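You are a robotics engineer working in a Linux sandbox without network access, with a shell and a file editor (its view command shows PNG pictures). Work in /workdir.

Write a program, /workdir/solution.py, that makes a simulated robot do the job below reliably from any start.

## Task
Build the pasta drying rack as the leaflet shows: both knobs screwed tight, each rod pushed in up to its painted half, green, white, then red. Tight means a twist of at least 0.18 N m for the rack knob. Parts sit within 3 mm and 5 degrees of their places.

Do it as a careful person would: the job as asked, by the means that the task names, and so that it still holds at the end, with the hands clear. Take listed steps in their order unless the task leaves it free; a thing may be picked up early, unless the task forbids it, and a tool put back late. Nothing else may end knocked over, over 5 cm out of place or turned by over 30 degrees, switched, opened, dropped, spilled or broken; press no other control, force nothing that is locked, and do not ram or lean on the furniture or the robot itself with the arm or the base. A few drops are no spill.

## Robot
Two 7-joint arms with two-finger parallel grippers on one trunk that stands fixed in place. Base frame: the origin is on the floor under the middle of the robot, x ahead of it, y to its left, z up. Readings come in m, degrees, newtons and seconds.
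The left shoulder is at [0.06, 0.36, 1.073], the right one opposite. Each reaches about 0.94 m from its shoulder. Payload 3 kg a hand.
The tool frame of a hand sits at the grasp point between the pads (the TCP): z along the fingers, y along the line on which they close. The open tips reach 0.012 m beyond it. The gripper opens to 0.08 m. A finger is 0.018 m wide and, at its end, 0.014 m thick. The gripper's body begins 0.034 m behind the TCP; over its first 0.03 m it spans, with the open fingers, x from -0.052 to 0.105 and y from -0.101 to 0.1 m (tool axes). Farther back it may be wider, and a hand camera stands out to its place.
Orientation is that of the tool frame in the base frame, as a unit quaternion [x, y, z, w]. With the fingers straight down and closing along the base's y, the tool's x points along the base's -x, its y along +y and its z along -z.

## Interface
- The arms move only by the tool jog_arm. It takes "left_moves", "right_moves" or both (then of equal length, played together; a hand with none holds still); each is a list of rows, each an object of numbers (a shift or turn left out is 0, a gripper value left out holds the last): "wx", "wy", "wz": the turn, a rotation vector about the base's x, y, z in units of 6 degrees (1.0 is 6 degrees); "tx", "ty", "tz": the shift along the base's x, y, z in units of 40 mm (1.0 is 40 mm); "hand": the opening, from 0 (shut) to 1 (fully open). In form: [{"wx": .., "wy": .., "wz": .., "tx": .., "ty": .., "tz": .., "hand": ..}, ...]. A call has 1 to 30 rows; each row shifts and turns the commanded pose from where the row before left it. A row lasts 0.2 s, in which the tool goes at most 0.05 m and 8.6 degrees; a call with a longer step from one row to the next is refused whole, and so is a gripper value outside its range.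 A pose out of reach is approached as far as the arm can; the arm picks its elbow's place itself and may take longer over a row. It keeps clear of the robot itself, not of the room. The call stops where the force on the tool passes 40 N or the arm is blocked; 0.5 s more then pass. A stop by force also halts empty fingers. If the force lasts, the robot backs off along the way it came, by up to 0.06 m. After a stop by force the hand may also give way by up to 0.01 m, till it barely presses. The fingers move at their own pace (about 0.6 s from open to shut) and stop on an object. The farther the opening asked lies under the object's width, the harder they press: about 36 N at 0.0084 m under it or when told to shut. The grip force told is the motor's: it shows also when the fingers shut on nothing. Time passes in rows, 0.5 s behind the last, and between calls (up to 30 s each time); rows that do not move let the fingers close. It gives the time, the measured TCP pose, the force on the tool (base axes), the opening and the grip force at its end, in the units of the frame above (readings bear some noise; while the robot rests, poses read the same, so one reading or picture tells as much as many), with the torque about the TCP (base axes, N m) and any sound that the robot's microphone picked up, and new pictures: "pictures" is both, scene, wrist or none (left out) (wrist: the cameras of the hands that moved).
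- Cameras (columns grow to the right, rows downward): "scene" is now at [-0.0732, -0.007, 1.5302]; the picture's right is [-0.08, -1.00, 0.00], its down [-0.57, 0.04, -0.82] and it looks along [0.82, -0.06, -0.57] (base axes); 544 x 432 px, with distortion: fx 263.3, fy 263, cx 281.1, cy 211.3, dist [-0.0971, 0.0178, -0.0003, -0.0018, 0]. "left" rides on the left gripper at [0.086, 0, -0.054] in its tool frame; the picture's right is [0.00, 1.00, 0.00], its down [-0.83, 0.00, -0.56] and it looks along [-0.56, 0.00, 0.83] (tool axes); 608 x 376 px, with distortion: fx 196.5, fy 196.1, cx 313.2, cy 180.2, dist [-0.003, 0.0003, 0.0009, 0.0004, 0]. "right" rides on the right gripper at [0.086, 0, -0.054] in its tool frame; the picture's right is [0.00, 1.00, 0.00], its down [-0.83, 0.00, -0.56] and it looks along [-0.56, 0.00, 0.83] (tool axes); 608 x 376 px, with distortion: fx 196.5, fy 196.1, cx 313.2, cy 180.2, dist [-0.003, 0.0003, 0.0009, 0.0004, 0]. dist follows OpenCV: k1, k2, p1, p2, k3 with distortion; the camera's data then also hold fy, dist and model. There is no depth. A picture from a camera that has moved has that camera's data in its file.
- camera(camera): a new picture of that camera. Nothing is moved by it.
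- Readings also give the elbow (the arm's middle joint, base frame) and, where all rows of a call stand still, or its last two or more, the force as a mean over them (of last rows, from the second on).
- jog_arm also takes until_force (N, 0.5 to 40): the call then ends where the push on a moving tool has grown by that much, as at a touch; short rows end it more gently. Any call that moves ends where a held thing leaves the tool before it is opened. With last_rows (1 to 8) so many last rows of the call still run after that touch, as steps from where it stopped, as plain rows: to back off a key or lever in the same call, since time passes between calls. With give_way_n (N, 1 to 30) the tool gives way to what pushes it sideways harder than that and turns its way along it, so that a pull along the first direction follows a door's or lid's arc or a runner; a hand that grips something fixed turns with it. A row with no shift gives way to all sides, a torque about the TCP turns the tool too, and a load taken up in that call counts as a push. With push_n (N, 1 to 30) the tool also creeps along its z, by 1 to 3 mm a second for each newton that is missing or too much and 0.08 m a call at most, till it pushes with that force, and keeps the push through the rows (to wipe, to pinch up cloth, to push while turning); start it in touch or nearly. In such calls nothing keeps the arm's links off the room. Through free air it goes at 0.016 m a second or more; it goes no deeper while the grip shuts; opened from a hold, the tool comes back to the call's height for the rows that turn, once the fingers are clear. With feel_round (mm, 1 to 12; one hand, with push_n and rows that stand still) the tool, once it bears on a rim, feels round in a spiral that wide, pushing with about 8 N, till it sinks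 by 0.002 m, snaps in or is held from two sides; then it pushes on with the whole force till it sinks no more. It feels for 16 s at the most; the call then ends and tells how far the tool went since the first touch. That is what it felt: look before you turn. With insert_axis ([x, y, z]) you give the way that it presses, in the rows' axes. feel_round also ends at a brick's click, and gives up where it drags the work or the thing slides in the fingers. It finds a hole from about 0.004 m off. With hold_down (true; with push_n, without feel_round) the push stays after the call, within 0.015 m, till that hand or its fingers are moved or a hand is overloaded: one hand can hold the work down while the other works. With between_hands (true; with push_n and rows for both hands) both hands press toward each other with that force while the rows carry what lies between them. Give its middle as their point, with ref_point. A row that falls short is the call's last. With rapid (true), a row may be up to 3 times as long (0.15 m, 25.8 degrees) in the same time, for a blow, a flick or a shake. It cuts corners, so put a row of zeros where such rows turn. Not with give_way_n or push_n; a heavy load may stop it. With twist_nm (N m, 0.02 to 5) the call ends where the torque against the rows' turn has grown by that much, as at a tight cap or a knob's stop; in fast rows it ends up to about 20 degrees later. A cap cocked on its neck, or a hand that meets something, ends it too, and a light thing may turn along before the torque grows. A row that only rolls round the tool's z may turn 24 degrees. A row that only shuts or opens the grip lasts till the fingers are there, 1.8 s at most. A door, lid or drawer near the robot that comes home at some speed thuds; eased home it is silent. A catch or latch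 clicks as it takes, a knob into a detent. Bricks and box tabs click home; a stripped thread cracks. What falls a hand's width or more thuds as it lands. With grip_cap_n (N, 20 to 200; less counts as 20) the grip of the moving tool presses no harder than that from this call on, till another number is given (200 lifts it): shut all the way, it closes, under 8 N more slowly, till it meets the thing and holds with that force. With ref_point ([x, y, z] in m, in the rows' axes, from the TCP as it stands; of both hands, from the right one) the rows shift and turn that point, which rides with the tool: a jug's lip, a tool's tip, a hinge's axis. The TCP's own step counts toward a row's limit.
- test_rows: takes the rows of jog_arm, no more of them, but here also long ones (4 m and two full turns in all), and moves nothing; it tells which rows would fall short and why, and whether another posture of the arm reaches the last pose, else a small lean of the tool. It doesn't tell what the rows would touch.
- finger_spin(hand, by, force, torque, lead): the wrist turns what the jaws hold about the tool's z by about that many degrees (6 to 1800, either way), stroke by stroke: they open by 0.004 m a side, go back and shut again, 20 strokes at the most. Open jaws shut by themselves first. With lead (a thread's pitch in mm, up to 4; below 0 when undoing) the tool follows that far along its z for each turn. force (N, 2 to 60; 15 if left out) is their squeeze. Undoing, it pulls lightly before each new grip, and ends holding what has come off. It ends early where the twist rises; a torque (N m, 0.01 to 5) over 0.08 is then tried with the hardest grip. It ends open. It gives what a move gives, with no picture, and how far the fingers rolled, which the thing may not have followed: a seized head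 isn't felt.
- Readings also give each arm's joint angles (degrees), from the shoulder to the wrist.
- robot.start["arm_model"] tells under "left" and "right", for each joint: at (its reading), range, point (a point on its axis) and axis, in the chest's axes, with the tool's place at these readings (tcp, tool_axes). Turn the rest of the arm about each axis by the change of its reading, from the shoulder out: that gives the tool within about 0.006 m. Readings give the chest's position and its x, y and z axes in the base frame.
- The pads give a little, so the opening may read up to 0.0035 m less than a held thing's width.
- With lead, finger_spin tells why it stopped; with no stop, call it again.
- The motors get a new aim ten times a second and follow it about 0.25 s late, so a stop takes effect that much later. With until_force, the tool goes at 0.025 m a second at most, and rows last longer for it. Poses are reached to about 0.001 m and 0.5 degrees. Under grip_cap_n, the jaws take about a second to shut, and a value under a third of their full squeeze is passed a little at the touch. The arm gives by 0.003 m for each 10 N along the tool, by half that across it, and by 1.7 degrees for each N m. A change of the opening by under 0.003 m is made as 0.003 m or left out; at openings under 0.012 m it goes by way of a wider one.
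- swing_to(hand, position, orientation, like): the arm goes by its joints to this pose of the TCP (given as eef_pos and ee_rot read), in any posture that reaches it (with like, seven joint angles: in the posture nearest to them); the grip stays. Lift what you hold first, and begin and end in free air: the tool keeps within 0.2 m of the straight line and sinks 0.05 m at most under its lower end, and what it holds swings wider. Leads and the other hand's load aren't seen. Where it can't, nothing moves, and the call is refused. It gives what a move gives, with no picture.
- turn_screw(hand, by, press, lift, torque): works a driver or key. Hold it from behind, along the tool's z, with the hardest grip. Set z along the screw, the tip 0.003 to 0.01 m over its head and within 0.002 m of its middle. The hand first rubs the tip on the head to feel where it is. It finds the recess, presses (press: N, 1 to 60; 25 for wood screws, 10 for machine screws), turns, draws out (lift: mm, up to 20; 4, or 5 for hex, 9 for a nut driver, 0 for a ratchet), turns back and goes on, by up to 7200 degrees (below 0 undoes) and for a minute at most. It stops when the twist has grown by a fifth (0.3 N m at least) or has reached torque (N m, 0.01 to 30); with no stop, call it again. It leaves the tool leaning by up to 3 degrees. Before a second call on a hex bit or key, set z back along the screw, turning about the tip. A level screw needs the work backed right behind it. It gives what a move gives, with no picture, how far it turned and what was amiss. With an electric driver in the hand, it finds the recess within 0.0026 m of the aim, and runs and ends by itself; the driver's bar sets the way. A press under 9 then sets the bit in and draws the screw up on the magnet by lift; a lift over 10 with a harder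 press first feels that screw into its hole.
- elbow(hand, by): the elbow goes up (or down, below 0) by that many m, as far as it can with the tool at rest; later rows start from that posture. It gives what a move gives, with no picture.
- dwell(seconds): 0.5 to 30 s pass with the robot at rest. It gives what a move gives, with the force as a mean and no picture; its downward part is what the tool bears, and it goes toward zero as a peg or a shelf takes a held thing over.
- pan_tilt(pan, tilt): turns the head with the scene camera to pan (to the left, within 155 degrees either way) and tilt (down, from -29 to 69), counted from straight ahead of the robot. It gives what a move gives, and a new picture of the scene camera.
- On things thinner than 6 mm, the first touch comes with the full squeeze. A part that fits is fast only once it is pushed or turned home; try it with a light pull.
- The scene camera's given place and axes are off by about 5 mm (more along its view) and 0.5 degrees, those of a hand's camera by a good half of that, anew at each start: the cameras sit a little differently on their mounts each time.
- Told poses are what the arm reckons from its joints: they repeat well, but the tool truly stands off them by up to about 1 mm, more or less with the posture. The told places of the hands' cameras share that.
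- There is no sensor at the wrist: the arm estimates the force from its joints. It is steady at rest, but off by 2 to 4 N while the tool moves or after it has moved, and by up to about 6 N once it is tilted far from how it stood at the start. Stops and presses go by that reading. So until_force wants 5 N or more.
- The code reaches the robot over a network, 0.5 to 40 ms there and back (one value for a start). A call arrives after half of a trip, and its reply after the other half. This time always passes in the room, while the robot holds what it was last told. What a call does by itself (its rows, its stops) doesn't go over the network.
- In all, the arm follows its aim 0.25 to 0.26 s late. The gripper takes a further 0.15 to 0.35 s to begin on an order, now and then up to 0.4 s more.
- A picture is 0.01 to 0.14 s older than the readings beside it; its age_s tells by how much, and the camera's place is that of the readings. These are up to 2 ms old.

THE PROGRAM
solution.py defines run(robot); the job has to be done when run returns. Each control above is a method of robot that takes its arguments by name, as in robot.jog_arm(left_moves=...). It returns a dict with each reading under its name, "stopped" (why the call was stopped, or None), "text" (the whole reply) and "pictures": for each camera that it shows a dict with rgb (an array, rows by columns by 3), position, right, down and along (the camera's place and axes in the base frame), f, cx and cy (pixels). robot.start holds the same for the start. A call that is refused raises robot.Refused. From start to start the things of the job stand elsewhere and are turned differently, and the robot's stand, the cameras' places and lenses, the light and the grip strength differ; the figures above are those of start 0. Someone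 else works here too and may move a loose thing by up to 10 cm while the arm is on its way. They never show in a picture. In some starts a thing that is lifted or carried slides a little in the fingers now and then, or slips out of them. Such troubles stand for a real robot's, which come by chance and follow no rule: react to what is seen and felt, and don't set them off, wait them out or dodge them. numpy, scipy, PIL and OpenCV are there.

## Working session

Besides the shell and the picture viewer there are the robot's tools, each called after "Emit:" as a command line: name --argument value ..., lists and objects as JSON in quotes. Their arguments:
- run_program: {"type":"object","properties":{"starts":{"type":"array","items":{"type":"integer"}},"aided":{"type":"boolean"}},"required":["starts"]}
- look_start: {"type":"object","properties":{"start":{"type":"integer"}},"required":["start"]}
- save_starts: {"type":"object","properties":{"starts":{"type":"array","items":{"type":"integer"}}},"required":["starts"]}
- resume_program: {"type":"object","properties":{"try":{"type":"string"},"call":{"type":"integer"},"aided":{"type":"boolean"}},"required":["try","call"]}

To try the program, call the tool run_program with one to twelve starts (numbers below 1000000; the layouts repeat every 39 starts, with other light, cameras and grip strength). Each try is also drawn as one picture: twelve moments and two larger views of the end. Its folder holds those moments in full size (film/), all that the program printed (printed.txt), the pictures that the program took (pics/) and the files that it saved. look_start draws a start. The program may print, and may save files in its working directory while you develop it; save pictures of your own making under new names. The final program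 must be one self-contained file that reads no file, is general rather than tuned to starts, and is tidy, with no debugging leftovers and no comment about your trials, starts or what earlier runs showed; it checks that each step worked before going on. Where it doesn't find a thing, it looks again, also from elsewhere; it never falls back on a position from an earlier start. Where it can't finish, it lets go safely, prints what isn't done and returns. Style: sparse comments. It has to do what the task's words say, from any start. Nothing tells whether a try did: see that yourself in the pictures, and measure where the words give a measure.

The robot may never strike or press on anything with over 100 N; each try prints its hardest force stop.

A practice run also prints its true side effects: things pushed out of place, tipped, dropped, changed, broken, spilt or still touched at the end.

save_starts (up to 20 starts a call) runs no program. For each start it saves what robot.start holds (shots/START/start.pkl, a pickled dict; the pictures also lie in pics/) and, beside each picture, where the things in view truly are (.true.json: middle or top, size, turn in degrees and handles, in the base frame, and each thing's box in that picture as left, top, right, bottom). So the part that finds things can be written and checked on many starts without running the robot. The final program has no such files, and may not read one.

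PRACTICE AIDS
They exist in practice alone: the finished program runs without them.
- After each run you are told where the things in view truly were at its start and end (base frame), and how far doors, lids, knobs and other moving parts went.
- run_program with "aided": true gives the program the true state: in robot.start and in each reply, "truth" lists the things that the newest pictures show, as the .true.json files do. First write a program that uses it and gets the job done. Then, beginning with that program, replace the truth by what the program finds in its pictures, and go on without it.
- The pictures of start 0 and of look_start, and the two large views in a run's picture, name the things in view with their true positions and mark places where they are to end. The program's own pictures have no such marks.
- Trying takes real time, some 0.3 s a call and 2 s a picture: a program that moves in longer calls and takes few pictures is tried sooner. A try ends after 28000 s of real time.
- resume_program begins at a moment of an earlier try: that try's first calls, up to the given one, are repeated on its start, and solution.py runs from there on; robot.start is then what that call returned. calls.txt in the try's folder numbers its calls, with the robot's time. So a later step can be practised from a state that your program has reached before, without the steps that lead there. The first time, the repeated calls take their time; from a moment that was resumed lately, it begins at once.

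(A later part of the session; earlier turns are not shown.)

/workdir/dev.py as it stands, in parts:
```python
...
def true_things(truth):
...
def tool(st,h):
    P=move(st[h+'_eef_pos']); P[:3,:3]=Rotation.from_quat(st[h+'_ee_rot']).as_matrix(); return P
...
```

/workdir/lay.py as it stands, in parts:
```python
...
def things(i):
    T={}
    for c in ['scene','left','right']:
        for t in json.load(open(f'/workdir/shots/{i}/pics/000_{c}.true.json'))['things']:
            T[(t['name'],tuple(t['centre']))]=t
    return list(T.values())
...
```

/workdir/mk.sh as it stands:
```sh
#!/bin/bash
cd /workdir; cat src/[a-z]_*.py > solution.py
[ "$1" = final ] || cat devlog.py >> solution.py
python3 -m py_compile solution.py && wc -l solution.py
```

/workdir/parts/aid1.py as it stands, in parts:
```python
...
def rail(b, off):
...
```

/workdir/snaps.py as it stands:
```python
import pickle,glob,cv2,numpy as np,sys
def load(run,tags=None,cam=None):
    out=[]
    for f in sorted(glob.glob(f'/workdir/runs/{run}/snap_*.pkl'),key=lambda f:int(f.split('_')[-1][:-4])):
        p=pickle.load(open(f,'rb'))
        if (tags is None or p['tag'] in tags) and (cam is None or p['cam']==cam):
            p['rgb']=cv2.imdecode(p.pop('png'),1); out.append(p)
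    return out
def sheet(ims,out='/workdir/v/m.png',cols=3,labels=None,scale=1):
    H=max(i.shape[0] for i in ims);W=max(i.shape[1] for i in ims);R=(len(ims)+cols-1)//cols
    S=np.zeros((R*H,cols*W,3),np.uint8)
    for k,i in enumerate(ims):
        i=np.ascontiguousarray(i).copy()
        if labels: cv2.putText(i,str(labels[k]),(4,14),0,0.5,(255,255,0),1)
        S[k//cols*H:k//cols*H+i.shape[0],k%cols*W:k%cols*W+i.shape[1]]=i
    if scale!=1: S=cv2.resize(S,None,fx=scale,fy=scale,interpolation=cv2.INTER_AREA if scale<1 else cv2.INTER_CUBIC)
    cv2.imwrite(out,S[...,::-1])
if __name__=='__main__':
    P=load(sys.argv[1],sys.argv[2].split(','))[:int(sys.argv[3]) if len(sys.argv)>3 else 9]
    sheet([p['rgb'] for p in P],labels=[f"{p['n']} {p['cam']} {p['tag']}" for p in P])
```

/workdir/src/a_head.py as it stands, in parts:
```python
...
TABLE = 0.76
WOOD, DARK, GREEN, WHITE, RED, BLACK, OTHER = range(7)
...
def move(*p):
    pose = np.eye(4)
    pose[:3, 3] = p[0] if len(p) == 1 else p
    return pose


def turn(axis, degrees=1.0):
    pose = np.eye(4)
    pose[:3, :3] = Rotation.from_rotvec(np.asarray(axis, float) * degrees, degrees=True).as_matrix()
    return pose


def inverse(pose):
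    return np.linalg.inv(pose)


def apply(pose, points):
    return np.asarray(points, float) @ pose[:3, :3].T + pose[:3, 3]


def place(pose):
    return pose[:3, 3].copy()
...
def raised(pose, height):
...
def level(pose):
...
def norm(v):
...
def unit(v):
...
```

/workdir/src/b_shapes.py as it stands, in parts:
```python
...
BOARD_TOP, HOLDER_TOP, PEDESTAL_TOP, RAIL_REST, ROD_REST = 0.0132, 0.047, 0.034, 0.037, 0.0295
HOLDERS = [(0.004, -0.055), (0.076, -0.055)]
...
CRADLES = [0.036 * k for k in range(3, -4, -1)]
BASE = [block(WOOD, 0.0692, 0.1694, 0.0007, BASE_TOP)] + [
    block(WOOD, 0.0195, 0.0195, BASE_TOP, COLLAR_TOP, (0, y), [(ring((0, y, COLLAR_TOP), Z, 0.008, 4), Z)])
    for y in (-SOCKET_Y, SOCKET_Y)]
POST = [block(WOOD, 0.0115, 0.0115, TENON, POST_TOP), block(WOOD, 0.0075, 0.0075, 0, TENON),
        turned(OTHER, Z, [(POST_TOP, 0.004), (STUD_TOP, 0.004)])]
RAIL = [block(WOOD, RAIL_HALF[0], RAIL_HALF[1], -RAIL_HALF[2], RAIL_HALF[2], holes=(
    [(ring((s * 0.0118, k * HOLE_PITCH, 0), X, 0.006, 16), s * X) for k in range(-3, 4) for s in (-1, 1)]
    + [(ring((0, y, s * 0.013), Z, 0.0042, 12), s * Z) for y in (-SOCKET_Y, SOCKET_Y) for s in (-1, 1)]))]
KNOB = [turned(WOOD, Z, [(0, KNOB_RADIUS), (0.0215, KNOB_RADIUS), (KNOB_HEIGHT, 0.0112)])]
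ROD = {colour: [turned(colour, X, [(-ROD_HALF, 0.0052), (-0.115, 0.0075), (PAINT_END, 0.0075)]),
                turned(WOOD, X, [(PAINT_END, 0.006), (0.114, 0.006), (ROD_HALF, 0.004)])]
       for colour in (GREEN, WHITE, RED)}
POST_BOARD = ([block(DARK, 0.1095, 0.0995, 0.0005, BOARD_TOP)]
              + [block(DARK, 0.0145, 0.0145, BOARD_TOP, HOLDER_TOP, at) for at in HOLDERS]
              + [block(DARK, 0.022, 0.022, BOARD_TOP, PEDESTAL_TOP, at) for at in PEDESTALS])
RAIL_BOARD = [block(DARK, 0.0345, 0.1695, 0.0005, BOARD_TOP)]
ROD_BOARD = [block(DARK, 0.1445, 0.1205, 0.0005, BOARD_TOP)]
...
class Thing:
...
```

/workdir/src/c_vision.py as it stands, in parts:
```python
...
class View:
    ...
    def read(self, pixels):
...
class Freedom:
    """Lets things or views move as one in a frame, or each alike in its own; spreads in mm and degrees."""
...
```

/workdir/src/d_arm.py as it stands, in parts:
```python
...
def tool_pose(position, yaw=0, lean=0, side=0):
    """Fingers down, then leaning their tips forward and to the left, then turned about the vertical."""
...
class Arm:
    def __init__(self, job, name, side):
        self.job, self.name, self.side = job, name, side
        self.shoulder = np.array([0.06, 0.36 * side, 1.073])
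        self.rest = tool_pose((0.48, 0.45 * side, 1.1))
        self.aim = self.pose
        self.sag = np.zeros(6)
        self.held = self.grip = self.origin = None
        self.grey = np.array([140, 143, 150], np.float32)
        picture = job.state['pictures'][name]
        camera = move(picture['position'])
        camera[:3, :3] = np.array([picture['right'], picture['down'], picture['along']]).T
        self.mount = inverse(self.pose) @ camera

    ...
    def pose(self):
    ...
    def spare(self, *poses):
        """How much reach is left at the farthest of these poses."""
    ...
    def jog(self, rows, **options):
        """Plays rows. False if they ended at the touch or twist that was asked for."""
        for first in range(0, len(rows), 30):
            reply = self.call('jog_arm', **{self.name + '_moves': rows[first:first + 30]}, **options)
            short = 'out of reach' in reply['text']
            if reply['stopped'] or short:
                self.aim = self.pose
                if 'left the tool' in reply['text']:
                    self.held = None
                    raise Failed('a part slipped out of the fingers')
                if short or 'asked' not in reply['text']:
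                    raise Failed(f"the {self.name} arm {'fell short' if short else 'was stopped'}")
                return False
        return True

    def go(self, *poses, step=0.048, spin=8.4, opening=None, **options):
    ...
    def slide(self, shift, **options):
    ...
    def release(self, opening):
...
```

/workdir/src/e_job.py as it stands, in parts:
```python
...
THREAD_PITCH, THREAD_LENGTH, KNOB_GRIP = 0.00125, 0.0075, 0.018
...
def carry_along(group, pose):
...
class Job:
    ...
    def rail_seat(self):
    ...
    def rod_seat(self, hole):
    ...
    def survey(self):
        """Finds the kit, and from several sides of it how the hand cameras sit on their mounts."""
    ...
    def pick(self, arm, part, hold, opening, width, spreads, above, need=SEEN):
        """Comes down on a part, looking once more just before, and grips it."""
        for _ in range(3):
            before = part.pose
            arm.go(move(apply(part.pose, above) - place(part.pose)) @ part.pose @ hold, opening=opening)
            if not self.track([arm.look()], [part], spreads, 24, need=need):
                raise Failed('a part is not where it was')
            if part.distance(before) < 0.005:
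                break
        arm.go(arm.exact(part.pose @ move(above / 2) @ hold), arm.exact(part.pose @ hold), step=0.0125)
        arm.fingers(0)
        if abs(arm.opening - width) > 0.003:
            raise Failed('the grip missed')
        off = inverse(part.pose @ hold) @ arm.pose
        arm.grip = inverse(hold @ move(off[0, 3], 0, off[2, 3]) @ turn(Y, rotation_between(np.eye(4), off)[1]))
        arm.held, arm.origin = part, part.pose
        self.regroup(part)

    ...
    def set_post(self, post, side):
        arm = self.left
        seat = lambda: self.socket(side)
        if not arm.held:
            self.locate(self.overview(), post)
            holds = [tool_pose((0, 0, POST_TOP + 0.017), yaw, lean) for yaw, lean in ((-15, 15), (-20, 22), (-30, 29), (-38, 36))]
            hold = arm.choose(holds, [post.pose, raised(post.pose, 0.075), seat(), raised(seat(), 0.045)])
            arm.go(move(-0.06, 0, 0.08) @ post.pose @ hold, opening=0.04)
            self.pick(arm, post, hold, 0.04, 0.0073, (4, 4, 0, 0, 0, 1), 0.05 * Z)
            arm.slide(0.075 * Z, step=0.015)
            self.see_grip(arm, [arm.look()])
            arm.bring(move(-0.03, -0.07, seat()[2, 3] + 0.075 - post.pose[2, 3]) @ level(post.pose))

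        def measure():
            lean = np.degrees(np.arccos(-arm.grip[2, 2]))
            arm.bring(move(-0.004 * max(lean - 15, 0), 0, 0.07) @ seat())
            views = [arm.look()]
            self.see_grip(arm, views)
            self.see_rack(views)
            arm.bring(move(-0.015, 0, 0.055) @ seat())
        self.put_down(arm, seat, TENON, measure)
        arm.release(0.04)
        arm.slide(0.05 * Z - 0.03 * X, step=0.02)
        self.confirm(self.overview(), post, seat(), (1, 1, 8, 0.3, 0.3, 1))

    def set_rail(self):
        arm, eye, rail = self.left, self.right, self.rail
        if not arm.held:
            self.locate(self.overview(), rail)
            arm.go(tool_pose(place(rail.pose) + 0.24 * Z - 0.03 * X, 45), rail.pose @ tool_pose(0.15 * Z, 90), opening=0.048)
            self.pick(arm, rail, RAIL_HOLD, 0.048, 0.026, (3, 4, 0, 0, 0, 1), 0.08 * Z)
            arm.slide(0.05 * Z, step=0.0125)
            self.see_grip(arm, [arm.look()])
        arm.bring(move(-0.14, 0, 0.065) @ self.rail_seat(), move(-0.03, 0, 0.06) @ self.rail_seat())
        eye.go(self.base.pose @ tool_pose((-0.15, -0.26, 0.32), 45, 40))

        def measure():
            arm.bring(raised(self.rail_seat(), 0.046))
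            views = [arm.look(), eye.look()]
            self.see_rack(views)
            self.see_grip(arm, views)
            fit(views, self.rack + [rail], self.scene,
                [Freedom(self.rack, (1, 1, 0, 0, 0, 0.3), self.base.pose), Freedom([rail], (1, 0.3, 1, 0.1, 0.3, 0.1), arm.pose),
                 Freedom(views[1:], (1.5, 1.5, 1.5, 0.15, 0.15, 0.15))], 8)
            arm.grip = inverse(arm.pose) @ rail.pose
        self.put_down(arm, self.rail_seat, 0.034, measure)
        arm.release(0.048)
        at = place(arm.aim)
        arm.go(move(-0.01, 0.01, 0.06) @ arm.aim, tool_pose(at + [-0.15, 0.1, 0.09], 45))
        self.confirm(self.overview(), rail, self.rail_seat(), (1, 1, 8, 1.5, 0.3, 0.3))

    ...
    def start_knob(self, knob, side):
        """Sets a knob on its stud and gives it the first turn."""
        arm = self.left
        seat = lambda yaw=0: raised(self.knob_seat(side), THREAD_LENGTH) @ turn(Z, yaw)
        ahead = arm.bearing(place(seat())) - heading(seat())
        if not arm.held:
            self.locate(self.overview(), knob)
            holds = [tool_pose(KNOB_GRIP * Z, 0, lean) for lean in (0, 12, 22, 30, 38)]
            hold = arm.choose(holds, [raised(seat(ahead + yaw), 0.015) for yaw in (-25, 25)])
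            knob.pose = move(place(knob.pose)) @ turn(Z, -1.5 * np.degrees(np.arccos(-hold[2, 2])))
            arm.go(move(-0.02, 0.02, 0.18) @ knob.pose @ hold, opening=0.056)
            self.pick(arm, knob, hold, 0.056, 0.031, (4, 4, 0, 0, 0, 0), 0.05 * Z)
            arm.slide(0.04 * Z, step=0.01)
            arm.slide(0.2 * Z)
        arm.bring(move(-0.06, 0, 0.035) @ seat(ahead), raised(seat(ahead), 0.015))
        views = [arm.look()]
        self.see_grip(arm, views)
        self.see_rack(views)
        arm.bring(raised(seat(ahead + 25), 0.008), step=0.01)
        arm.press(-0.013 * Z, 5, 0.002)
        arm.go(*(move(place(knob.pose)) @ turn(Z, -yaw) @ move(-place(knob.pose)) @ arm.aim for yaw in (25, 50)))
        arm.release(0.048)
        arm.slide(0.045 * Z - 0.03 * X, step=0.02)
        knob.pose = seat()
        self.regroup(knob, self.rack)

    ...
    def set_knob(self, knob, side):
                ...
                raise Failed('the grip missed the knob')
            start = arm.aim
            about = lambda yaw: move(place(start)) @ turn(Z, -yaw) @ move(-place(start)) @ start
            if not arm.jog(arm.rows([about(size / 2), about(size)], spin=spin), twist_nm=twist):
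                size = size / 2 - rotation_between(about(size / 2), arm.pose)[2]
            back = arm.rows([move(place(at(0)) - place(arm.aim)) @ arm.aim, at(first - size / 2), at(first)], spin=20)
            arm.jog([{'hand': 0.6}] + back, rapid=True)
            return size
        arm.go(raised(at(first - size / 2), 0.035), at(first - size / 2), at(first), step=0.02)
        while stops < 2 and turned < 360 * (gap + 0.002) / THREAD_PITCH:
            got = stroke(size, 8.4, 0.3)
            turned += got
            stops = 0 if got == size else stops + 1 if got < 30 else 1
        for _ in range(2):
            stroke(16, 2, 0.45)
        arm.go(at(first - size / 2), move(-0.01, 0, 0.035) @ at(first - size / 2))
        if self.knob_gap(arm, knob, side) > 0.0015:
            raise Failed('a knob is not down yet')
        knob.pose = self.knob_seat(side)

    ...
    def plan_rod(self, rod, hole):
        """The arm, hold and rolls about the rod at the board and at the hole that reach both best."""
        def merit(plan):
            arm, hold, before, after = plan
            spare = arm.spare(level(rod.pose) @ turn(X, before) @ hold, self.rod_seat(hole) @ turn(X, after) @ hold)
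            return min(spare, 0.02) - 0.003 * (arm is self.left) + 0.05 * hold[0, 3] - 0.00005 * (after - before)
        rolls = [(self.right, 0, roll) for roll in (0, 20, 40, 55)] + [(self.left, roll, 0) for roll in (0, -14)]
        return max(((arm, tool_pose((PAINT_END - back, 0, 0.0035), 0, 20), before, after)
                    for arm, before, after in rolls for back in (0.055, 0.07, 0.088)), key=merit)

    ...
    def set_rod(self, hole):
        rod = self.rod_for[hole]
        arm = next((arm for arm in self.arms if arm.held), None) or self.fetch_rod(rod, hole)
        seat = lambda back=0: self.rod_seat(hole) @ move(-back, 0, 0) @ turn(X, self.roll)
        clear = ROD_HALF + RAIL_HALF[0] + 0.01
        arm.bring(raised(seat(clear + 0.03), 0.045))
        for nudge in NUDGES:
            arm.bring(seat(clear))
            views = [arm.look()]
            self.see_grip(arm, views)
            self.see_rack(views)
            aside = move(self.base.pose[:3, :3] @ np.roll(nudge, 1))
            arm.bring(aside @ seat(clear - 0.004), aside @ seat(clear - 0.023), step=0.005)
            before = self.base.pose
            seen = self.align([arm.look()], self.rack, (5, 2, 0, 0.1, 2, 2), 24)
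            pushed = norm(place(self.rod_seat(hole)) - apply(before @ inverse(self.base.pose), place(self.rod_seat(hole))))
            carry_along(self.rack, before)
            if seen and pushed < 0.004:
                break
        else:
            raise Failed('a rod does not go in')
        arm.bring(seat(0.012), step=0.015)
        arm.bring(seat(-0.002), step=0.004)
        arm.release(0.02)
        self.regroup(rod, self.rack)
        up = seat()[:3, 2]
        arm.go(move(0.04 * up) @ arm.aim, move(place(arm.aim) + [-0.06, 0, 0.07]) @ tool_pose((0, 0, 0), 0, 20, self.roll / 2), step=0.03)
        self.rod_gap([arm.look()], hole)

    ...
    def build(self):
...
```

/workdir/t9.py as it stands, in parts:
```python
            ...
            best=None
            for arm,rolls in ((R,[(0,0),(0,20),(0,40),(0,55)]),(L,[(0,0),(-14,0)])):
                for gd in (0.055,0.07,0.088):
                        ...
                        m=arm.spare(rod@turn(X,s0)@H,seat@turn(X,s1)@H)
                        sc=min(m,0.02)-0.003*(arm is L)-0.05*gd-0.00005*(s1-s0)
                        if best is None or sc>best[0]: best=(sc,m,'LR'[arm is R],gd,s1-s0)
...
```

```bash
cd /workdir; python3 - <<'E'
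s=open('src/e_job.py').read()
s=s.replace("arm.go(move(apply(part.pose, above) - place(part.pose)) @ part.pose @ hold, opening=opening)","arm.go(part.pose @ move(above) @ hold, opening=opening)")
open('src/e_job.py','w').write(s)
E
cat > mock.py <<'E'
from dev import *
import collections
def box(lo,hi,d=0.012):
    g=np.stack(np.meshgrid(*[np.linspace(a,b,max(2,int((b-a)/d)+1)) for a,b in zip(lo,hi)],indexing='ij'),-1).reshape(-1,3)
    return g[((g==lo)|(g==hi)).any(1)]
BODY=np.vstack([box((-.052,-.101,-.11),(.036,.101,-.034)),box((.036,-.03,-.085),(.105,.03,-.034)),box((-.05,-.05,-.26),(.05,.05,-.11),.02)])
def fingers(o): return np.vstack([box((-.009,min(s*o/2,s*(o/2+.014)),-.007),(.009,max(s*o/2,s*(o/2+.014)),.012),.006) for s in(-1,1)]+[box((-.009,min(s*(o/2+.008),s*(o/2+.03)),-.034),(.009,max(s*(o/2+.008),s*(o/2+.03)),-.022),.008) for s in(-1,1)])
def dist(t,P):
    L=apply(inverse(t.pose),P); d=9
    for s in t.solids:
        if norm(L-s.centre).min()>s.radius+0.03: continue
        d=min(d,(L@s.planes[:,:3].T+s.planes[:,3]).max(1).min())
    return d
def label(t):
    for k,v in dict(base=BASE,post=POST,rail=RAIL,knob=KNOB,g=ROD[GREEN],w=ROD[WHITE],r=ROD[RED],pb=POST_BOARD,rb=RAIL_BOARD,db=ROD_BOARD).items():
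        if t.solids is v: return k
class Mock:
    class Refused(Exception): pass
    def __init__(s,i):
        s.start=pickle.load(open(f'shots/{i}/start.pkl','rb')); s.st={k:v for k,v in s.start.items() if k!='pictures'}; s.t=0; s.pics=0; s.n=0
        s.P={h:tool(s.st,h) for h in('left','right')}; s.W={}
        s.T={}
        for c in ('scene','left','right'):
            for k,v in true_things(json.load(open(f'shots/{i}/pics/000_{c}.true.json'))['things']).items():
                if len(v)>len(s.T.get(k,[])): s.T[k]=v
    def where(s):
        f=sys._getframe(2);o=[]
        while f:
            if isinstance(f.f_locals.get('self'),Job) and f.f_code.co_name not in('attempt','build'): o.append('%s:%d'%(f.f_code.co_name,f.f_lineno))
            f=f.f_back
        return o[0]
    def warn(s,k,v): s.W[k]=min(s.W.get(k,9),v)
    def jog_arm(s,**kw):
        h='left' if 'left_moves' in kw else 'right'; arm=getattr(s.job,h); rows=kw[h+'_moves']; assert 1<=len(rows)<=30; stop=None; w=s.where(); s.n+=1; s.t+=.5
        if 'until_force' in kw:
            tot=sum(np.array([r['tx'],r['ty'],r['tz']]) for r in rows)*0.04; tot-=unit(tot)*0.005
            rows=[dict(zip(('tx','ty','tz'),tot/0.04/len(rows)))]*len(rows); stop='asked'
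        for r in rows:
            d=np.array([r.get(k,0) for k in('tx','ty','tz')])*.04; a=np.array([r.get(k,0) for k in('wx','wy','wz')])*6; m=3 if kw.get('rapid') else 1
            assert norm(d)<=.05*m and norm(a)<=8.6*m,(w,r)
            s.t+=1.2 if len(r)==1 else .2
            P=s.P[h]; s.P[h]=P=move(place(P)+d)@turn(a)@move(-place(P))@P
            if 'hand' in r:
                o=r['hand']*.08
                if o==0:
                    t=min([t for t in s.job.scene if t not in s.job.boards],key=lambda t:dist(t,place(P)[None])); o=dict(base=.039,post=.0073,rail=.026,knob=.031).get(label(t),.014)
                s.st[h+'_opening']=o
            sp=arm.spare(P)
            if sp<0.004: s.warn((w,'reach'),sp)
            if not s.job.rods: continue
            B=apply(P,BODY); F=apply(P,fingers(s.st[h+'_opening']))
            if B[:,2].min()<TABLE+.012: s.warn((w,'table'),B[:,2].min()-TABLE)
            o='left' if h=='right' else 'right'
            dd=norm(B[::7,None]-apply(s.P[o],BODY[::7])).min()
            if dd<0.05: s.warn((w,'other hand'),dd)
            H=None
            if arm.held: H=apply(P@arm.grip,np.vstack([np.linspace(q.edges[:,0],q.edges[:,1],8).reshape(-1,3) for q in arm.held.solids]))
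            for t in s.job.scene:
                if t is arm.held: continue
                x=dist(t,B)
                if x<0.008: s.warn((w,'body',label(t)),x)
                x=dist(t,F)
                if x<0.002 and dist(t,place(P)[None])>0.003: s.warn((w,'finger',label(t)),x)
                if H is not None:
                    x=dist(t,H)
                    if x<0.006: s.warn((w,'held '+label(arm.held),label(t)),x)
        s.st=dict(s.st); s.st[h+'_eef_pos']=place(s.P[h]); s.st[h+'_ee_rot']=Rotation.from_matrix(s.P[h][:3,:3]).as_quat(); s.st['stopped']=stop; s.st['text']=stop or ''
        return s.st
def look(self): self.job.robot.pics+=1; return None
def mfit(views,things,scene,freedoms,*a,**k):
    if len(things)==1 and things[0].solids is KNOB and freedoms[0].spreads[2]==0.004 and freedoms[0].spreads[3]==0:
        k=things[0]; k.n=getattr(k,'n',0)+1; k.pose=raised(k.pose,THREAD_LENGTH/2*(1 if k.n==1 else -1))
    return 1.0
def mfind(self,views,g,*a):
    T=self.robot.T; rail=T['rail'][0].pose
    if g[0].solids is BASE: p=move(rail[0,3]+.138,rail[1,3],TABLE)
    elif g[0].solids is RAIL_BOARD: p=move(rail[0,3],rail[1,3],TABLE)
    elif g[0].solids is POST_BOARD: p=raised(min(T['post'],key=lambda t:t.pose[0,3]).pose,0)@move(-HOLDERS[0][0],-HOLDERS[0][1],0); p[2,3]=TABLE
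    else: p=sorted(T['white'],key=lambda t:t.pose[1,3])[1].pose.copy(); p=level(p); p[2,3]=TABLE
    carry_along(g,p); return True
def mread(self,views):
    self.rods=self.groups[2][1:]=[Thing(ROD[c],self.groups[2][0].pose@move(0,y,ROD_REST)) for c,y in zip((WHITE,GREEN,RED,WHITE,RED,GREEN,WHITE),CRADLES)]
G=Job.survey.__globals__; G['fit']=mfit; Arm.look=look; Job.find=mfind; Job.read_rods=mread; Job.keep_mounts=staticmethod(lambda s:None); Freedom.shift=lambda s,x:None
if __name__=='__main__':
    ALL=collections.defaultdict(list)
    for i in map(int,sys.argv[1:]):
        m=Mock(i); j=Job(m); m.job=j; j.build(); print('%d: %ds %dc %dp;'%(i,m.t,m.n,m.pics),end=' ',flush=True)
        for k,v in m.W.items(): ALL[k].append((round(v*1000),i))
    print()
    for k,v in sorted(ALL.items()): print(*k,len(v),sorted(v)[:3])
E
time python3 mock.py 0 2 3 7 9 13 23 28 35
```

```text
Traceback (most recent call last):
  File "/workdir/mock.py", line 87, in <module>
    m=Mock(i); j=Job(m); m.job=j; j.build(); print('%d: %ds %dc %dp;'%(i,m.t,m.n,m.pics),end=' ',flush=True)
                                  ~~~~~~~^^
  File "solution", line 1050, in build
  File "solution", line 541, in park
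  File "solution", line 508, in go
  File "solution", line 492, in jog
  File "solution", line 481, in call
  File "/workdir/mock.py", line 34, in jog_arm
    h='left' if 'left_moves' in kw else 'right'; arm=getattr(s.job,h); rows=kw[h+'_moves']; assert 1<=len(rows)<=30; stop=None; w=s.where(); s.n+=1; s.t+=.5
                                                                                                                                  ~~~~~~~^^
  File "/workdir/mock.py", line 31, in where
    return o[0]
           ~^^^
IndexError: list index out of range

real	0m6.347s
user	0m6.398s
sys	0m0.060s
```

```bash
cd /workdir; sed -i "s/        return o\[0\]/        return o[0] if o else 'end'/; s/o.append('%s:%d'%(f.f_code.co_name,f.f_lineno))/o.append('%s:%d'%(f.f_code.co_name,f.f_lineno))/" mock.py; sed -i "s/return o\[0\] if o else 'end'/return '<'.join(o[:2]) if o else 'end'/" mock.py; time python3 mock.py 0 2 3 7 9 13 23 28 35
```

```text
0: 671s 299c 64p; 2: 631s 276c 64p; 3: 681s 309c 64p; 7: 703s 311c 66p; 9: 713s 317c 66p; 13: 657s 288c 64p; 23: 774s 366c 66p; 28: 744s 354c 66p; 35: 700s 311c 66p; 
draw_base_near:809 finger base 3 [(0, 7), (0, 9), (0, 35)]
fetch_rod:975<set_rod:988 other hand 1 [(41, 13)]
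pick:740<set_rail:846 body post 5 [(5, 7), (5, 9), (5, 23)]
pick:745<fetch_rod:979 body r 1 [(3, 28)]
pick:745<fetch_rod:979 finger db 1 [(0, 28)]
pick:745<fetch_rod:979 finger r 1 [(2, 28)]
pick:745<fetch_rod:979 finger w 1 [(2, 28)]
pick:745<set_rail:846 body post 5 [(5, 7), (5, 9), (5, 23)]
pick:745<set_rail:846 body rail 9 [(-8, 0), (-8, 2), (-8, 3)]
pick:746<fetch_rod:979 body r 1 [(3, 28)]
pick:746<fetch_rod:979 finger db 1 [(1, 28)]
pick:746<set_rail:846 body post 5 [(5, 7), (5, 9), (5, 23)]
pick:746<set_rail:846 body rail 9 [(-8, 0), (-8, 2), (-8, 3)]
put_down:770<set_post:836 held post base 9 [(-10, 0), (-10, 2), (-10, 3)]
put_down:770<set_rail:861 held rail post 9 [(0, 0), (0, 2), (0, 3)]
set_knob:947 body rail 3 [(4, 2), (4, 3), (4, 13)]
set_post:825 held post pb 9 [(-7, 0), (-7, 2), (-7, 3)]
set_rail:847 body post 5 [(5, 7), (5, 9), (5, 23)]
set_rail:849 body post 4 [(5, 7), (5, 9), (5, 23)]
set_rail:862 body rail 9 [(-8, 0), (-8, 2), (-8, 3)]
set_rod:1007 held g rail 9 [(-12, 0), (-12, 2), (-12, 3)]
set_rod:1007 held r rail 9 [(-12, 0), (-12, 2), (-12, 3)]
set_rod:1007 held w rail 9 [(-12, 0), (-12, 2), (-12, 3)]
set_rod:1008 held g rail 9 [(-13, 0), (-13, 2), (-13, 3)]
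set_rod:1008 held r rail 9 [(-13, 0), (-13, 2), (-13, 3)]
set_rod:1008 held w rail 9 [(-13, 0), (-13, 2), (-13, 3)]
set_rod:1009 finger g 2 [(1, 3), (1, 9)]
set_rod:1009 finger r 1 [(1, 2)]
set_rod:1009 finger w 5 [(1, 2), (1, 3), (1, 13)]
set_rod:998 held g rail 9 [(-13, 0), (-13, 2), (-13, 3)]
set_rod:998 held r rail 9 [(-13, 0), (-13, 2), (-13, 3)]
set_rod:998 held w rail 9 [(-13, 0), (-13, 2), (-13, 3)]
start_knob:887<set_knob:922 reach 2 [(3, 7), (3, 35)]
start_knob:888<set_knob:922 reach 2 [(3, 7), (3, 35)]
start_knob:889<set_knob:922 body rail 3 [(7, 0), (7, 7), (7, 35)]
start_knob:889<set_knob:922 reach 2 [(4, 7), (4, 35)]
start_knob:890<set_knob:922 body rail 3 [(7, 0), (7, 7), (7, 35)]
start_knob:890<set_knob:922 reach 2 [(4, 7), (4, 35)]
start_knob:891<set_knob:922 finger knob 9 [(0, 3), (1, 0), (1, 7)]
real	0m52.241s
user	0m52.190s
sys	0m0.228s
```

```bash
cd /workdir; python3 - <<'E'
s=open('src/d_arm.py').read()
s=s.replace("0.45 * side, 1.1","0.5 * side, 1.1")
s=s.replace('''        self.held = None
        self.fingers(opening)
''','''        """Opens, and draws the fingers back along themselves."""
        self.held = None
        self.jog([{'hand': opening / 0.08}] + self.rows([self.aim @ move(-0.04 * Z)], 0.02))
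''')
open('src/d_arm.py','w').write(s)
s=open('src/e_job.py').read()
s=s.replace('''        arm.release(0.04)
        arm.slide(0.05 * Z - 0.03 * X, step=0.02)
''','''        arm.release(0.04)
        arm.slide(0.03 * Z - 0.03 * X)
''')
s=s.replace('''        arm.release(0.048)
        at = place(arm.aim)
        arm.go(move(-0.01, 0.01, 0.06) @ arm.aim, tool_pose(at + [-0.15, 0.1, 0.09], 45))
''','''        arm.release(0.048)
        arm.go(move(-0.015, 0, 0.03) @ arm.aim, self.rail_seat() @ tool_pose((-0.15, 0.11, 0.1), 45))
''')
s=s.replace('''        arm.slide(0.045 * Z - 0.03 * X, step=0.02)
''','')
s=s.replace("arm.go(at(first - size / 2), move(-0.01, 0, 0.035) @ at(first - size / 2))","arm.go(at(first - size / 2), at(first - size / 2) @ move(-0.04 * Z))")
s=s.replace("arm.go(raised(at(first - size / 2), 0.035), at(first - size / 2), at(first), step=0.02)","arm.go(at(first - size / 2) @ move(-0.04 * Z), at(first - size / 2), at(first), step=0.02)")
s=s.replace('''        up = seat()[:3, 2]
        arm.go(move(0.04 * up) @ arm.aim, move(place(arm.aim) + [-0.06, 0, 0.07]) @ tool_pose((0, 0, 0), 0, 20, self.roll / 2), step=0.03)
''','''        arm.go(tool_pose(apply(self.rod_seat(hole), (-0.135, -0.0005 * self.roll, 0.075)), 0, 20, self.roll / 2))
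''')
s=s.replace("for roll in (0, -14)","for roll in (0, -9)")
s=s.replace("for lean in (0, 12, 22, 30, 38)","for lean in (0, 12, 22, 30, 36, 40)")
s=s.replace("for yaw in (-25, 25)])","for yaw in (-20, 20)])").replace("seat(ahead + 25)","seat(ahead + 20)").replace("for yaw in (25, 50)))","for yaw in (20, 40)))")
open('src/e_job.py','w').write(s)
E
python3 mock.py 0 2 7 9 13 16 28 | grep -v 'held . rail\|held post\|held rail post\|set_rail.*body rail'; ./mk.sh
```

```text
0: 671s 297c 64p; 2: 630s 274c 64p; 7: 701s 309c 66p; 9: 713s 315c 66p; 13: 658s 286c 64p; 16: 743s 352c 66p; 28: 743s 352c 66p; 
draw_base_near:810 finger base 2 [(0, 7), (0, 9)]
pick:741<set_rail:847 body post 4 [(5, 7), (5, 9), (5, 16)]
pick:746<fetch_rod:978 body r 2 [(1, 13), (5, 16)]
pick:746<fetch_rod:978 body w 1 [(5, 13)]
pick:746<fetch_rod:978 finger db 3 [(2, 13), (2, 16), (2, 28)]
pick:746<set_rail:847 body post 4 [(5, 7), (5, 9), (5, 16)]
pick:746<start_knob:880 body pb 2 [(8, 0), (8, 7)]
pick:746<start_knob:880 table 2 [(11, 0), (11, 7)]
pick:747<fetch_rod:978 body r 2 [(1, 13), (5, 16)]
pick:747<fetch_rod:978 body w 1 [(5, 13)]
pick:747<set_rail:847 body post 4 [(5, 7), (5, 9), (5, 16)]
pick:747<start_knob:880 body pb 2 [(8, 0), (8, 7)]
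pick:747<start_knob:880 table 2 [(11, 0), (11, 7)]
set_knob:946 body rail 2 [(4, 2), (4, 13)]
set_rail:848 body post 4 [(5, 7), (5, 9), (5, 16)]
set_rail:850 body post 2 [(5, 7), (5, 9)]
set_rod:1008 finger g 1 [(1, 9)]
set_rod:1008 finger r 1 [(1, 2)]
set_rod:1008 finger w 4 [(1, 2), (1, 13), (1, 16)]
1116 solution.py
```

```bash
cd /workdir; sed -i 's/for roll in (0, -9)/for roll in (0, -6)/; s/- 0.00005 \* (after - before)/- 0.00005 * after + 0.001 * before/' src/e_job.py; sed -i 's/(0,0),(-14,0)/(0,0),(-6,0)/; s/-0.00005\*(s1-s0)/-0.00005*s1+0.001*s0/' t9.py; python3 t9.py | grep -E '^(13|16|26|28|30|32) '; ./mk.sh
```

```text
13 0.820>0.820 0.183 L106/55/0 R19/88/40 R28/55/55 R22/70/20 R31/55/20 R27/70/0 R36/55/0
16 0.870>0.848 0.183 L87/55/0 L24/88/0 L106/55/0 R25/55/55 R20/70/20 R27/55/20 R25/70/0
26 0.870>0.848 0.183 L74/55/0 L23/88/6 L93/55/0 R25/55/55 R20/70/20 R27/55/20 R25/70/0
28 0.870>0.848 0.183 L63/55/0 R10/88/55 L83/55/0 R25/55/55 R20/70/20 R27/55/20 R25/70/0
30 0.820>0.820 0.183 L126/55/0 L32/55/0 R28/55/55 R22/70/20 R31/55/20 R27/70/0 R36/55/0
32 0.820>0.820 0.183 L117/55/0 L30/55/0 R28/55/55 R22/70/20 R31/55/20 R27/70/0 R36/55/0
1116 solution.py
```

Emit:
run_program --starts '[0,2,3,7,13,28]' --aided true

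```text
start 0: the program ran to its end; ended at 96 s after 67 calls; force stops 0; side effects: none; picture: runs/013_start0/film.png
truly, at the start (base frame, m): rack post middle [0.739, 0.298, 0.89], turned -90.0 degrees; rack post middle [0.811, 0.298, 0.89], turned -90.0 degrees; rack rail middle [0.682, 0.033, 0.797], turned -90.0 degrees; green drying rod middle [0.715, -0.21, 0.79], turned -91.0 degrees; green drying rod middle [0.712, -0.352, 0.79], turned -91.0 degrees; white drying rod middle [0.715, -0.174, 0.79], turned -91.0 degrees; white drying rod middle [0.714, -0.282, 0.79], turned -91.0 degrees; white drying rod middle [0.712, -0.39, 0.79], turned -91.0 degrees; red drying rod middle [0.714, -0.246, 0.79], turned -91.0 degrees; red drying rod middle [0.713, -0.318, 0.79], turned -91.0 degrees; rack knob middle [0.66, 0.378, 0.807], turned -90.0 degrees; rack knob middle [0.66, 0.298, 0.807], turned -90.0 degrees; rail board middle [0.682, 0.033, 0.771], turned -90.0 degrees; pasta rack base middle [0.82, 0.033, 0.779], turned -90.0 degrees; post board middle [0.735, 0.353, 0.783], turned -90.0 degrees; rod board middle [0.714, -0.281, 0.774], turned -91.0 degrees
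truly, at the end (base frame, m): rack post middle [0.739, 0.298, 0.89], turned -90.0 degrees; rack post middle [0.811, 0.298, 0.89], turned -90.0 degrees; rack rail middle [0.682, 0.033, 0.797], turned -90.0 degrees; green drying rod middle [0.715, -0.21, 0.79], turned -91.0 degrees; green drying rod middle [0.712, -0.352, 0.79], turned -91.0 degrees; white drying rod middle [0.715, -0.174, 0.79], turned -91.0 degrees; white drying rod middle [0.714, -0.282, 0.79], turned -91.0 degrees; white drying rod middle [0.712, -0.39, 0.79], turned -91.0 degrees; red drying rod middle [0.714, -0.246, 0.79], turned -91.0 degrees; red drying rod middle [0.713, -0.318, 0.79], turned -91.0 degrees; rack knob middle [0.66, 0.378, 0.807], turned -90.0 degrees; rack knob middle [0.66, 0.298, 0.807], turned -90.0 degrees; rail board middle [0.682, 0.033, 0.771], turned -90.0 degrees; rod board middle [0.714, -0.281, 0.774], turned -91.0 degrees; pasta rack base middle [0.82, 0.033, 0.779], turned -90.0 degrees; post board middle [0.735, 0.353, 0.783], turned -90.0 degrees
Trouble: the colours of the rods are not clear
Trouble: the colours of the rods are not clear
Trouble: the colours of the rods are not clear
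Trouble: the colours of the rods are not clear

start 2: the program ran to its end; ended at 629 s after 332 calls; force stops 0; side effects: none; picture: runs/013_start2/film.png
truly, at the start (base frame, m): rack post middle [0.739, 0.498, 0.89], turned -90.0 degrees; rack post middle [0.811, 0.498, 0.89], turned -90.0 degrees; rack rail middle [0.682, 0.233, 0.797], turned -90.0 degrees; green drying rod middle [0.735, -0.016, 0.79], turned -90.0 degrees; green drying rod middle [0.735, -0.158, 0.79], turned -90.0 degrees; white drying rod middle [0.735, 0.02, 0.79], turned -90.0 degrees; white drying rod middle [0.735, -0.088, 0.79], turned -90.0 degrees; white drying rod middle [0.735, -0.196, 0.79], turned -90.0 degrees; red drying rod middle [0.735, -0.052, 0.79], turned -90.0 degrees; red drying rod middle [0.735, -0.124, 0.79], turned -90.0 degrees; rack knob middle [0.66, 0.578, 0.807], turned -90.0 degrees; rack knob middle [0.66, 0.498, 0.807], turned -90.0 degrees; rod board middle [0.735, -0.087, 0.774], turned -90.0 degrees; rail board middle [0.682, 0.233, 0.771], turned -90.0 degrees
truly, at the end (base frame, m): rack post middle [0.818, 0.093, 0.881], turned -92.0 degrees; rack post middle [0.821, 0.373, 0.881], turned -92.0 degrees; rack rail middle [0.819, 0.234, 0.973], turned -90.0 degrees; green drying rod middle [0.819, 0.339, 0.973], turned -90.0 degrees; green drying rod middle [0.819, 0.304, 0.973], turned -91.0 degrees; white drying rod middle [0.819, 0.269, 0.973], turned -90.0 degrees; white drying rod middle [0.818, 0.234, 0.973], turned -90.0 degrees; white drying rod middle [0.818, 0.199, 0.973], turned -88.0 degrees; red drying rod middle [0.819, 0.164, 0.973], turned -88.0 degrees; red drying rod middle [0.818, 0.129,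 0.973], turned -89.0 degrees; rack knob middle [0.818, 0.093, 1.001], turned -81.0 degrees; rack knob middle [0.821, 0.373, 1.001], turned -77.0 degrees; post board middle [0.735, 0.553, 0.783], turned -90.0 degrees

start 3: the program ran to its end; ended at 646 s after 354 calls; force stops 0; side effects: none; picture: runs/013_start3/film.png
truly, at the start (base frame, m): rack post middle [0.739, 0.398, 0.89], turned -90.0 degrees; rack post middle [0.811, 0.398, 0.89], turned -90.0 degrees; rack rail middle [0.682, 0.133, 0.797], turned -90.0 degrees; green drying rod middle [0.731, -0.107, 0.79], turned -90.0 degrees; green drying rod middle [0.731, -0.249, 0.79], turned -90.0 degrees; white drying rod middle [0.731, -0.071, 0.79], turned -90.0 degrees; white drying rod middle [0.731, -0.179, 0.79], turned -90.0 degrees; white drying rod middle [0.731, -0.287, 0.79], turned -90.0 degrees; red drying rod middle [0.731, -0.143, 0.79], turned -90.0 degrees; red drying rod middle [0.731, -0.215, 0.79], turned -90.0 degrees; rack knob middle [0.66, 0.478, 0.807], turned -90.0 degrees; rack knob middle [0.66, 0.398, 0.807], turned -90.0 degrees; rod board middle [0.731, -0.178, 0.774], turned -90.0 degrees; rail board middle [0.682, 0.133, 0.771], turned -90.0 degrees; post board middle [0.735, 0.453, 0.783], turned -90.0 degrees
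truly, at the end (base frame, m): rack post middle [0.82, -0.007, 0.881], turned -92.0 degrees; rack post middle [0.823, 0.273, 0.881], turned -92.0 degrees; rack rail middle [0.821, 0.134, 0.973], turned -90.0 degrees; green drying rod middle [0.821, 0.239, 0.973], turned -90.0 degrees; green drying rod middle [0.821, 0.203, 0.973], turned -90.0 degrees; white drying rod middle [0.821, 0.168, 0.973], turned -90.0 degrees; white drying rod middle [0.821, 0.133, 0.973], turned -89.0 degrees; white drying rod middle [0.821, 0.098, 0.973], turned -90.0 degrees; red drying rod middle [0.82, 0.063, 0.973], turned -90.0 degrees; red drying rod middle [0.821, 0.028, 0.973], turned -90.0 degrees; rack knob middle [0.82, -0.007, 1.001], turned -74.0 degrees; rack knob middle [0.823, 0.273, 1.001], turned -86.0 degrees; post board middle [0.735, 0.453, 0.783], turned -90.0 degrees

start 7: the program ran to its end; ended at 188 s after 123 calls; force stops 0; side effects: none; picture: runs/013_start7/film.png
truly, at the start (base frame, m): rack post middle [0.789, 0.298, 0.89], turned -90.0 degrees; rack post middle [0.861, 0.298, 0.89], turned -90.0 degrees; rack rail middle [0.732, 0.033, 0.797], turned -90.0 degrees; green drying rod middle [0.808, -0.21, 0.79], turned -89.0 degrees; green drying rod middle [0.809, -0.352, 0.79], turned -89.0 degrees; white drying rod middle [0.807, -0.174, 0.79], turned -89.0 degrees; white drying rod middle [0.808, -0.282, 0.79], turned -89.0 degrees; white drying rod middle [0.81, -0.39, 0.79], turned -89.0 degrees; red drying rod middle [0.808, -0.246, 0.79], turned -89.0 degrees; red drying rod middle [0.809, -0.318, 0.79], turned -89.0 degrees; rack knob middle [0.71, 0.378, 0.807], turned -90.0 degrees; rack knob middle [0.71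, 0.298, 0.807], turned -90.0 degrees; post board middle [0.785, 0.353, 0.783], turned -90.0 degrees; rod board middle [0.808, -0.281, 0.774], turned -89.0 degrees; rail board middle [0.732, 0.033, 0.771], turned -90.0 degrees
truly, at the end (base frame, m): rack post middle [0.833, -0.107, 0.881], turned -89.0 degrees; rack post middle [0.828, 0.173, 0.881], turned -89.0 degrees; rack rail middle [0.831, 0.032, 0.973], turned -89.0 degrees; green drying rod middle [0.808, -0.21, 0.79], turned -89.0 degrees; green drying rod middle [0.809, -0.352, 0.79], turned -89.0 degrees; white drying rod middle [0.807, -0.174, 0.79], turned -89.0 degrees; white drying rod middle [0.808, -0.282, 0.79], turned -89.0 degrees; white drying rod middle [0.81, -0.39, 0.79], turned -89.0 degrees; red drying rod middle [0.808, -0.246, 0.79], turned -89.0 degrees; red drying rod middle [0.809, -0.318, 0.79], turned -89.0 degrees; rack knob middle [0.829, -0.099, 1.006], turned -86.0 degrees; rack knob middle [0.71, 0.298, 0.807], turned -90.0 degrees
Trouble: a knob is not on its stud
Trouble: the left arm fell short
Trouble: the left arm fell short
Trouble: the left arm fell short
Not done: set_knob

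start 13: the program ran to its end; ended at 543 s after 277 calls; force stops 0; side effects: none; picture: runs/013_start13/film.png
truly, at the start (base frame, m): rack post middle [0.724, 0.445, 0.89], turned -88.0 degrees; rack post middle [0.796, 0.447, 0.89], turned -88.0 degrees; rack rail middle [0.682, 0.183, 0.797], turned -90.0 degrees; green drying rod middle [0.735, -0.066, 0.79], turned -90.0 degrees; green drying rod middle [0.735, -0.208, 0.79], turned -90.0 degrees; white drying rod middle [0.735, -0.03, 0.79], turned -90.0 degrees; white drying rod middle [0.735, -0.138, 0.79], turned -90.0 degrees; white drying rod middle [0.735, -0.246, 0.79], turned -90.0 degrees; red drying rod middle [0.735, -0.102, 0.79], turned -90.0 degrees; red drying rod middle [0.735, -0.174, 0.79], turned -90.0 degrees; rack knob middle [0.642, 0.523, 0.807], turned -88.0 degrees; rack knob middle [0.645, 0.443, 0.807], turned -88.0 degrees; rod board middle [0.735, -0.137, 0.774], turned -90.0 degrees; rail board middle [0.682, 0.183, 0.771], turned -90.0 degrees; pasta rack base middle [0.82, 0.183, 0.779], turned -90.0 degrees; post board middle [0.718, 0.5, 0.783], turned -88.0 degrees
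truly, at the end (base frame, m): rack post middle [0.819, 0.043, 0.881], turned -91.0 degrees; rack post middle [0.822, 0.324, 0.881], turned -92.0 degrees; rack rail middle [0.82, 0.184, 0.973], turned -91.0 degrees; green drying rod middle [0.821, 0.288, 0.973], turned -90.0 degrees; green drying rod middle [0.805, 0.254, 0.79], turned -91.0 degrees; white drying rod middle [0.735, -0.031, 0.79], turned -90.0 degrees; white drying rod middle [0.735, -0.139, 0.79], turned -90.0 degrees; white drying rod middle [0.735, -0.247, 0.79], turned -90.0 degrees; red drying rod middle [0.735, -0.103, 0.79], turned -90.0 degrees; red drying rod middle [0.735, -0.175, 0.79], turned -90.0 degrees; rack knob middle [0.819, 0.043, 1.001], turned -72.0 degrees; rack knob middle [0.822, 0.324, 1.001], turned -80.0 degrees; post board middle [0.718, 0.5, 0.783], turned -88.0 degrees
Trouble: a rod is not in its hole
Trouble: a part is not to be seen
Trouble: a part is not to be seen
Trouble: a part is not to be seen
Not done: set_rod

start 28: the program ran to its end; ended at 217 s after 194 calls; force stops 0; side effects: rack post0 is still touched; picture: runs/013_start28/film.png
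truly, at the start (base frame, m): rack post middle [0.789, 0.448, 0.89], turned -90.0 degrees; rack post middle [0.861, 0.448, 0.89], turned -90.0 degrees; rack rail middle [0.732, 0.183, 0.797], turned -90.0 degrees; green drying rod middle [0.794, -0.056, 0.79], turned -89.0 degrees; green drying rod middle [0.796, -0.198, 0.79], turned -90.0 degrees; white drying rod middle [0.794, -0.02, 0.79], turned -89.0 degrees; white drying rod middle [0.795, -0.128, 0.79], turned -89.0 degrees; white drying rod middle [0.796, -0.236, 0.79], turned -89.0 degrees; red drying rod middle [0.795, -0.092, 0.79], turned -89.0 degrees; red drying rod middle [0.795, -0.164, 0.79], turned -89.0 degrees; rack knob middle [0.71, 0.528, 0.807], turned -90.0 degrees; rack knob middle [0.71, 0.448, 0.807], turned -90.0 degrees; rod board middle [0.795, -0.127, 0.774], turned -89.0 degrees; rail board middle [0.732, 0.183, 0.771], turned -90.0 degrees
truly, at the end (base frame, m): rack post middle [0.443, 0.501, 1.015], turned -76.0 degrees; rack post middle [0.861, 0.448, 0.89], turned -90.0 degrees; rack rail middle [0.732, 0.183, 0.797], turned -90.0 degrees; green drying rod middle [0.794, -0.056, 0.79], turned -89.0 degrees; green drying rod middle [0.796, -0.198, 0.79], turned -90.0 degrees; white drying rod middle [0.794, -0.02, 0.79], turned -89.0 degrees; white drying rod middle [0.795, -0.128, 0.79], turned -89.0 degrees; white drying rod middle [0.796, -0.236, 0.79], turned -89.0 degrees; red drying rod middle [0.795, -0.092, 0.79], turned -89.0 degrees; red drying rod middle [0.795, -0.164, 0.79], turned -89.0 degrees; rack knob middle [0.71, 0.528, 0.807], turned -90.0 degrees; rack knob middle [0.71, 0.448, 0.807], turned -90.0 degrees; post board middle [0.785, 0.503, 0.783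], turned -90.0 degrees
Trouble: a part does not go in
Trouble: a part does not go in
Trouble: a part does not go in
Trouble: a part does not go in
Not done: set_post
```

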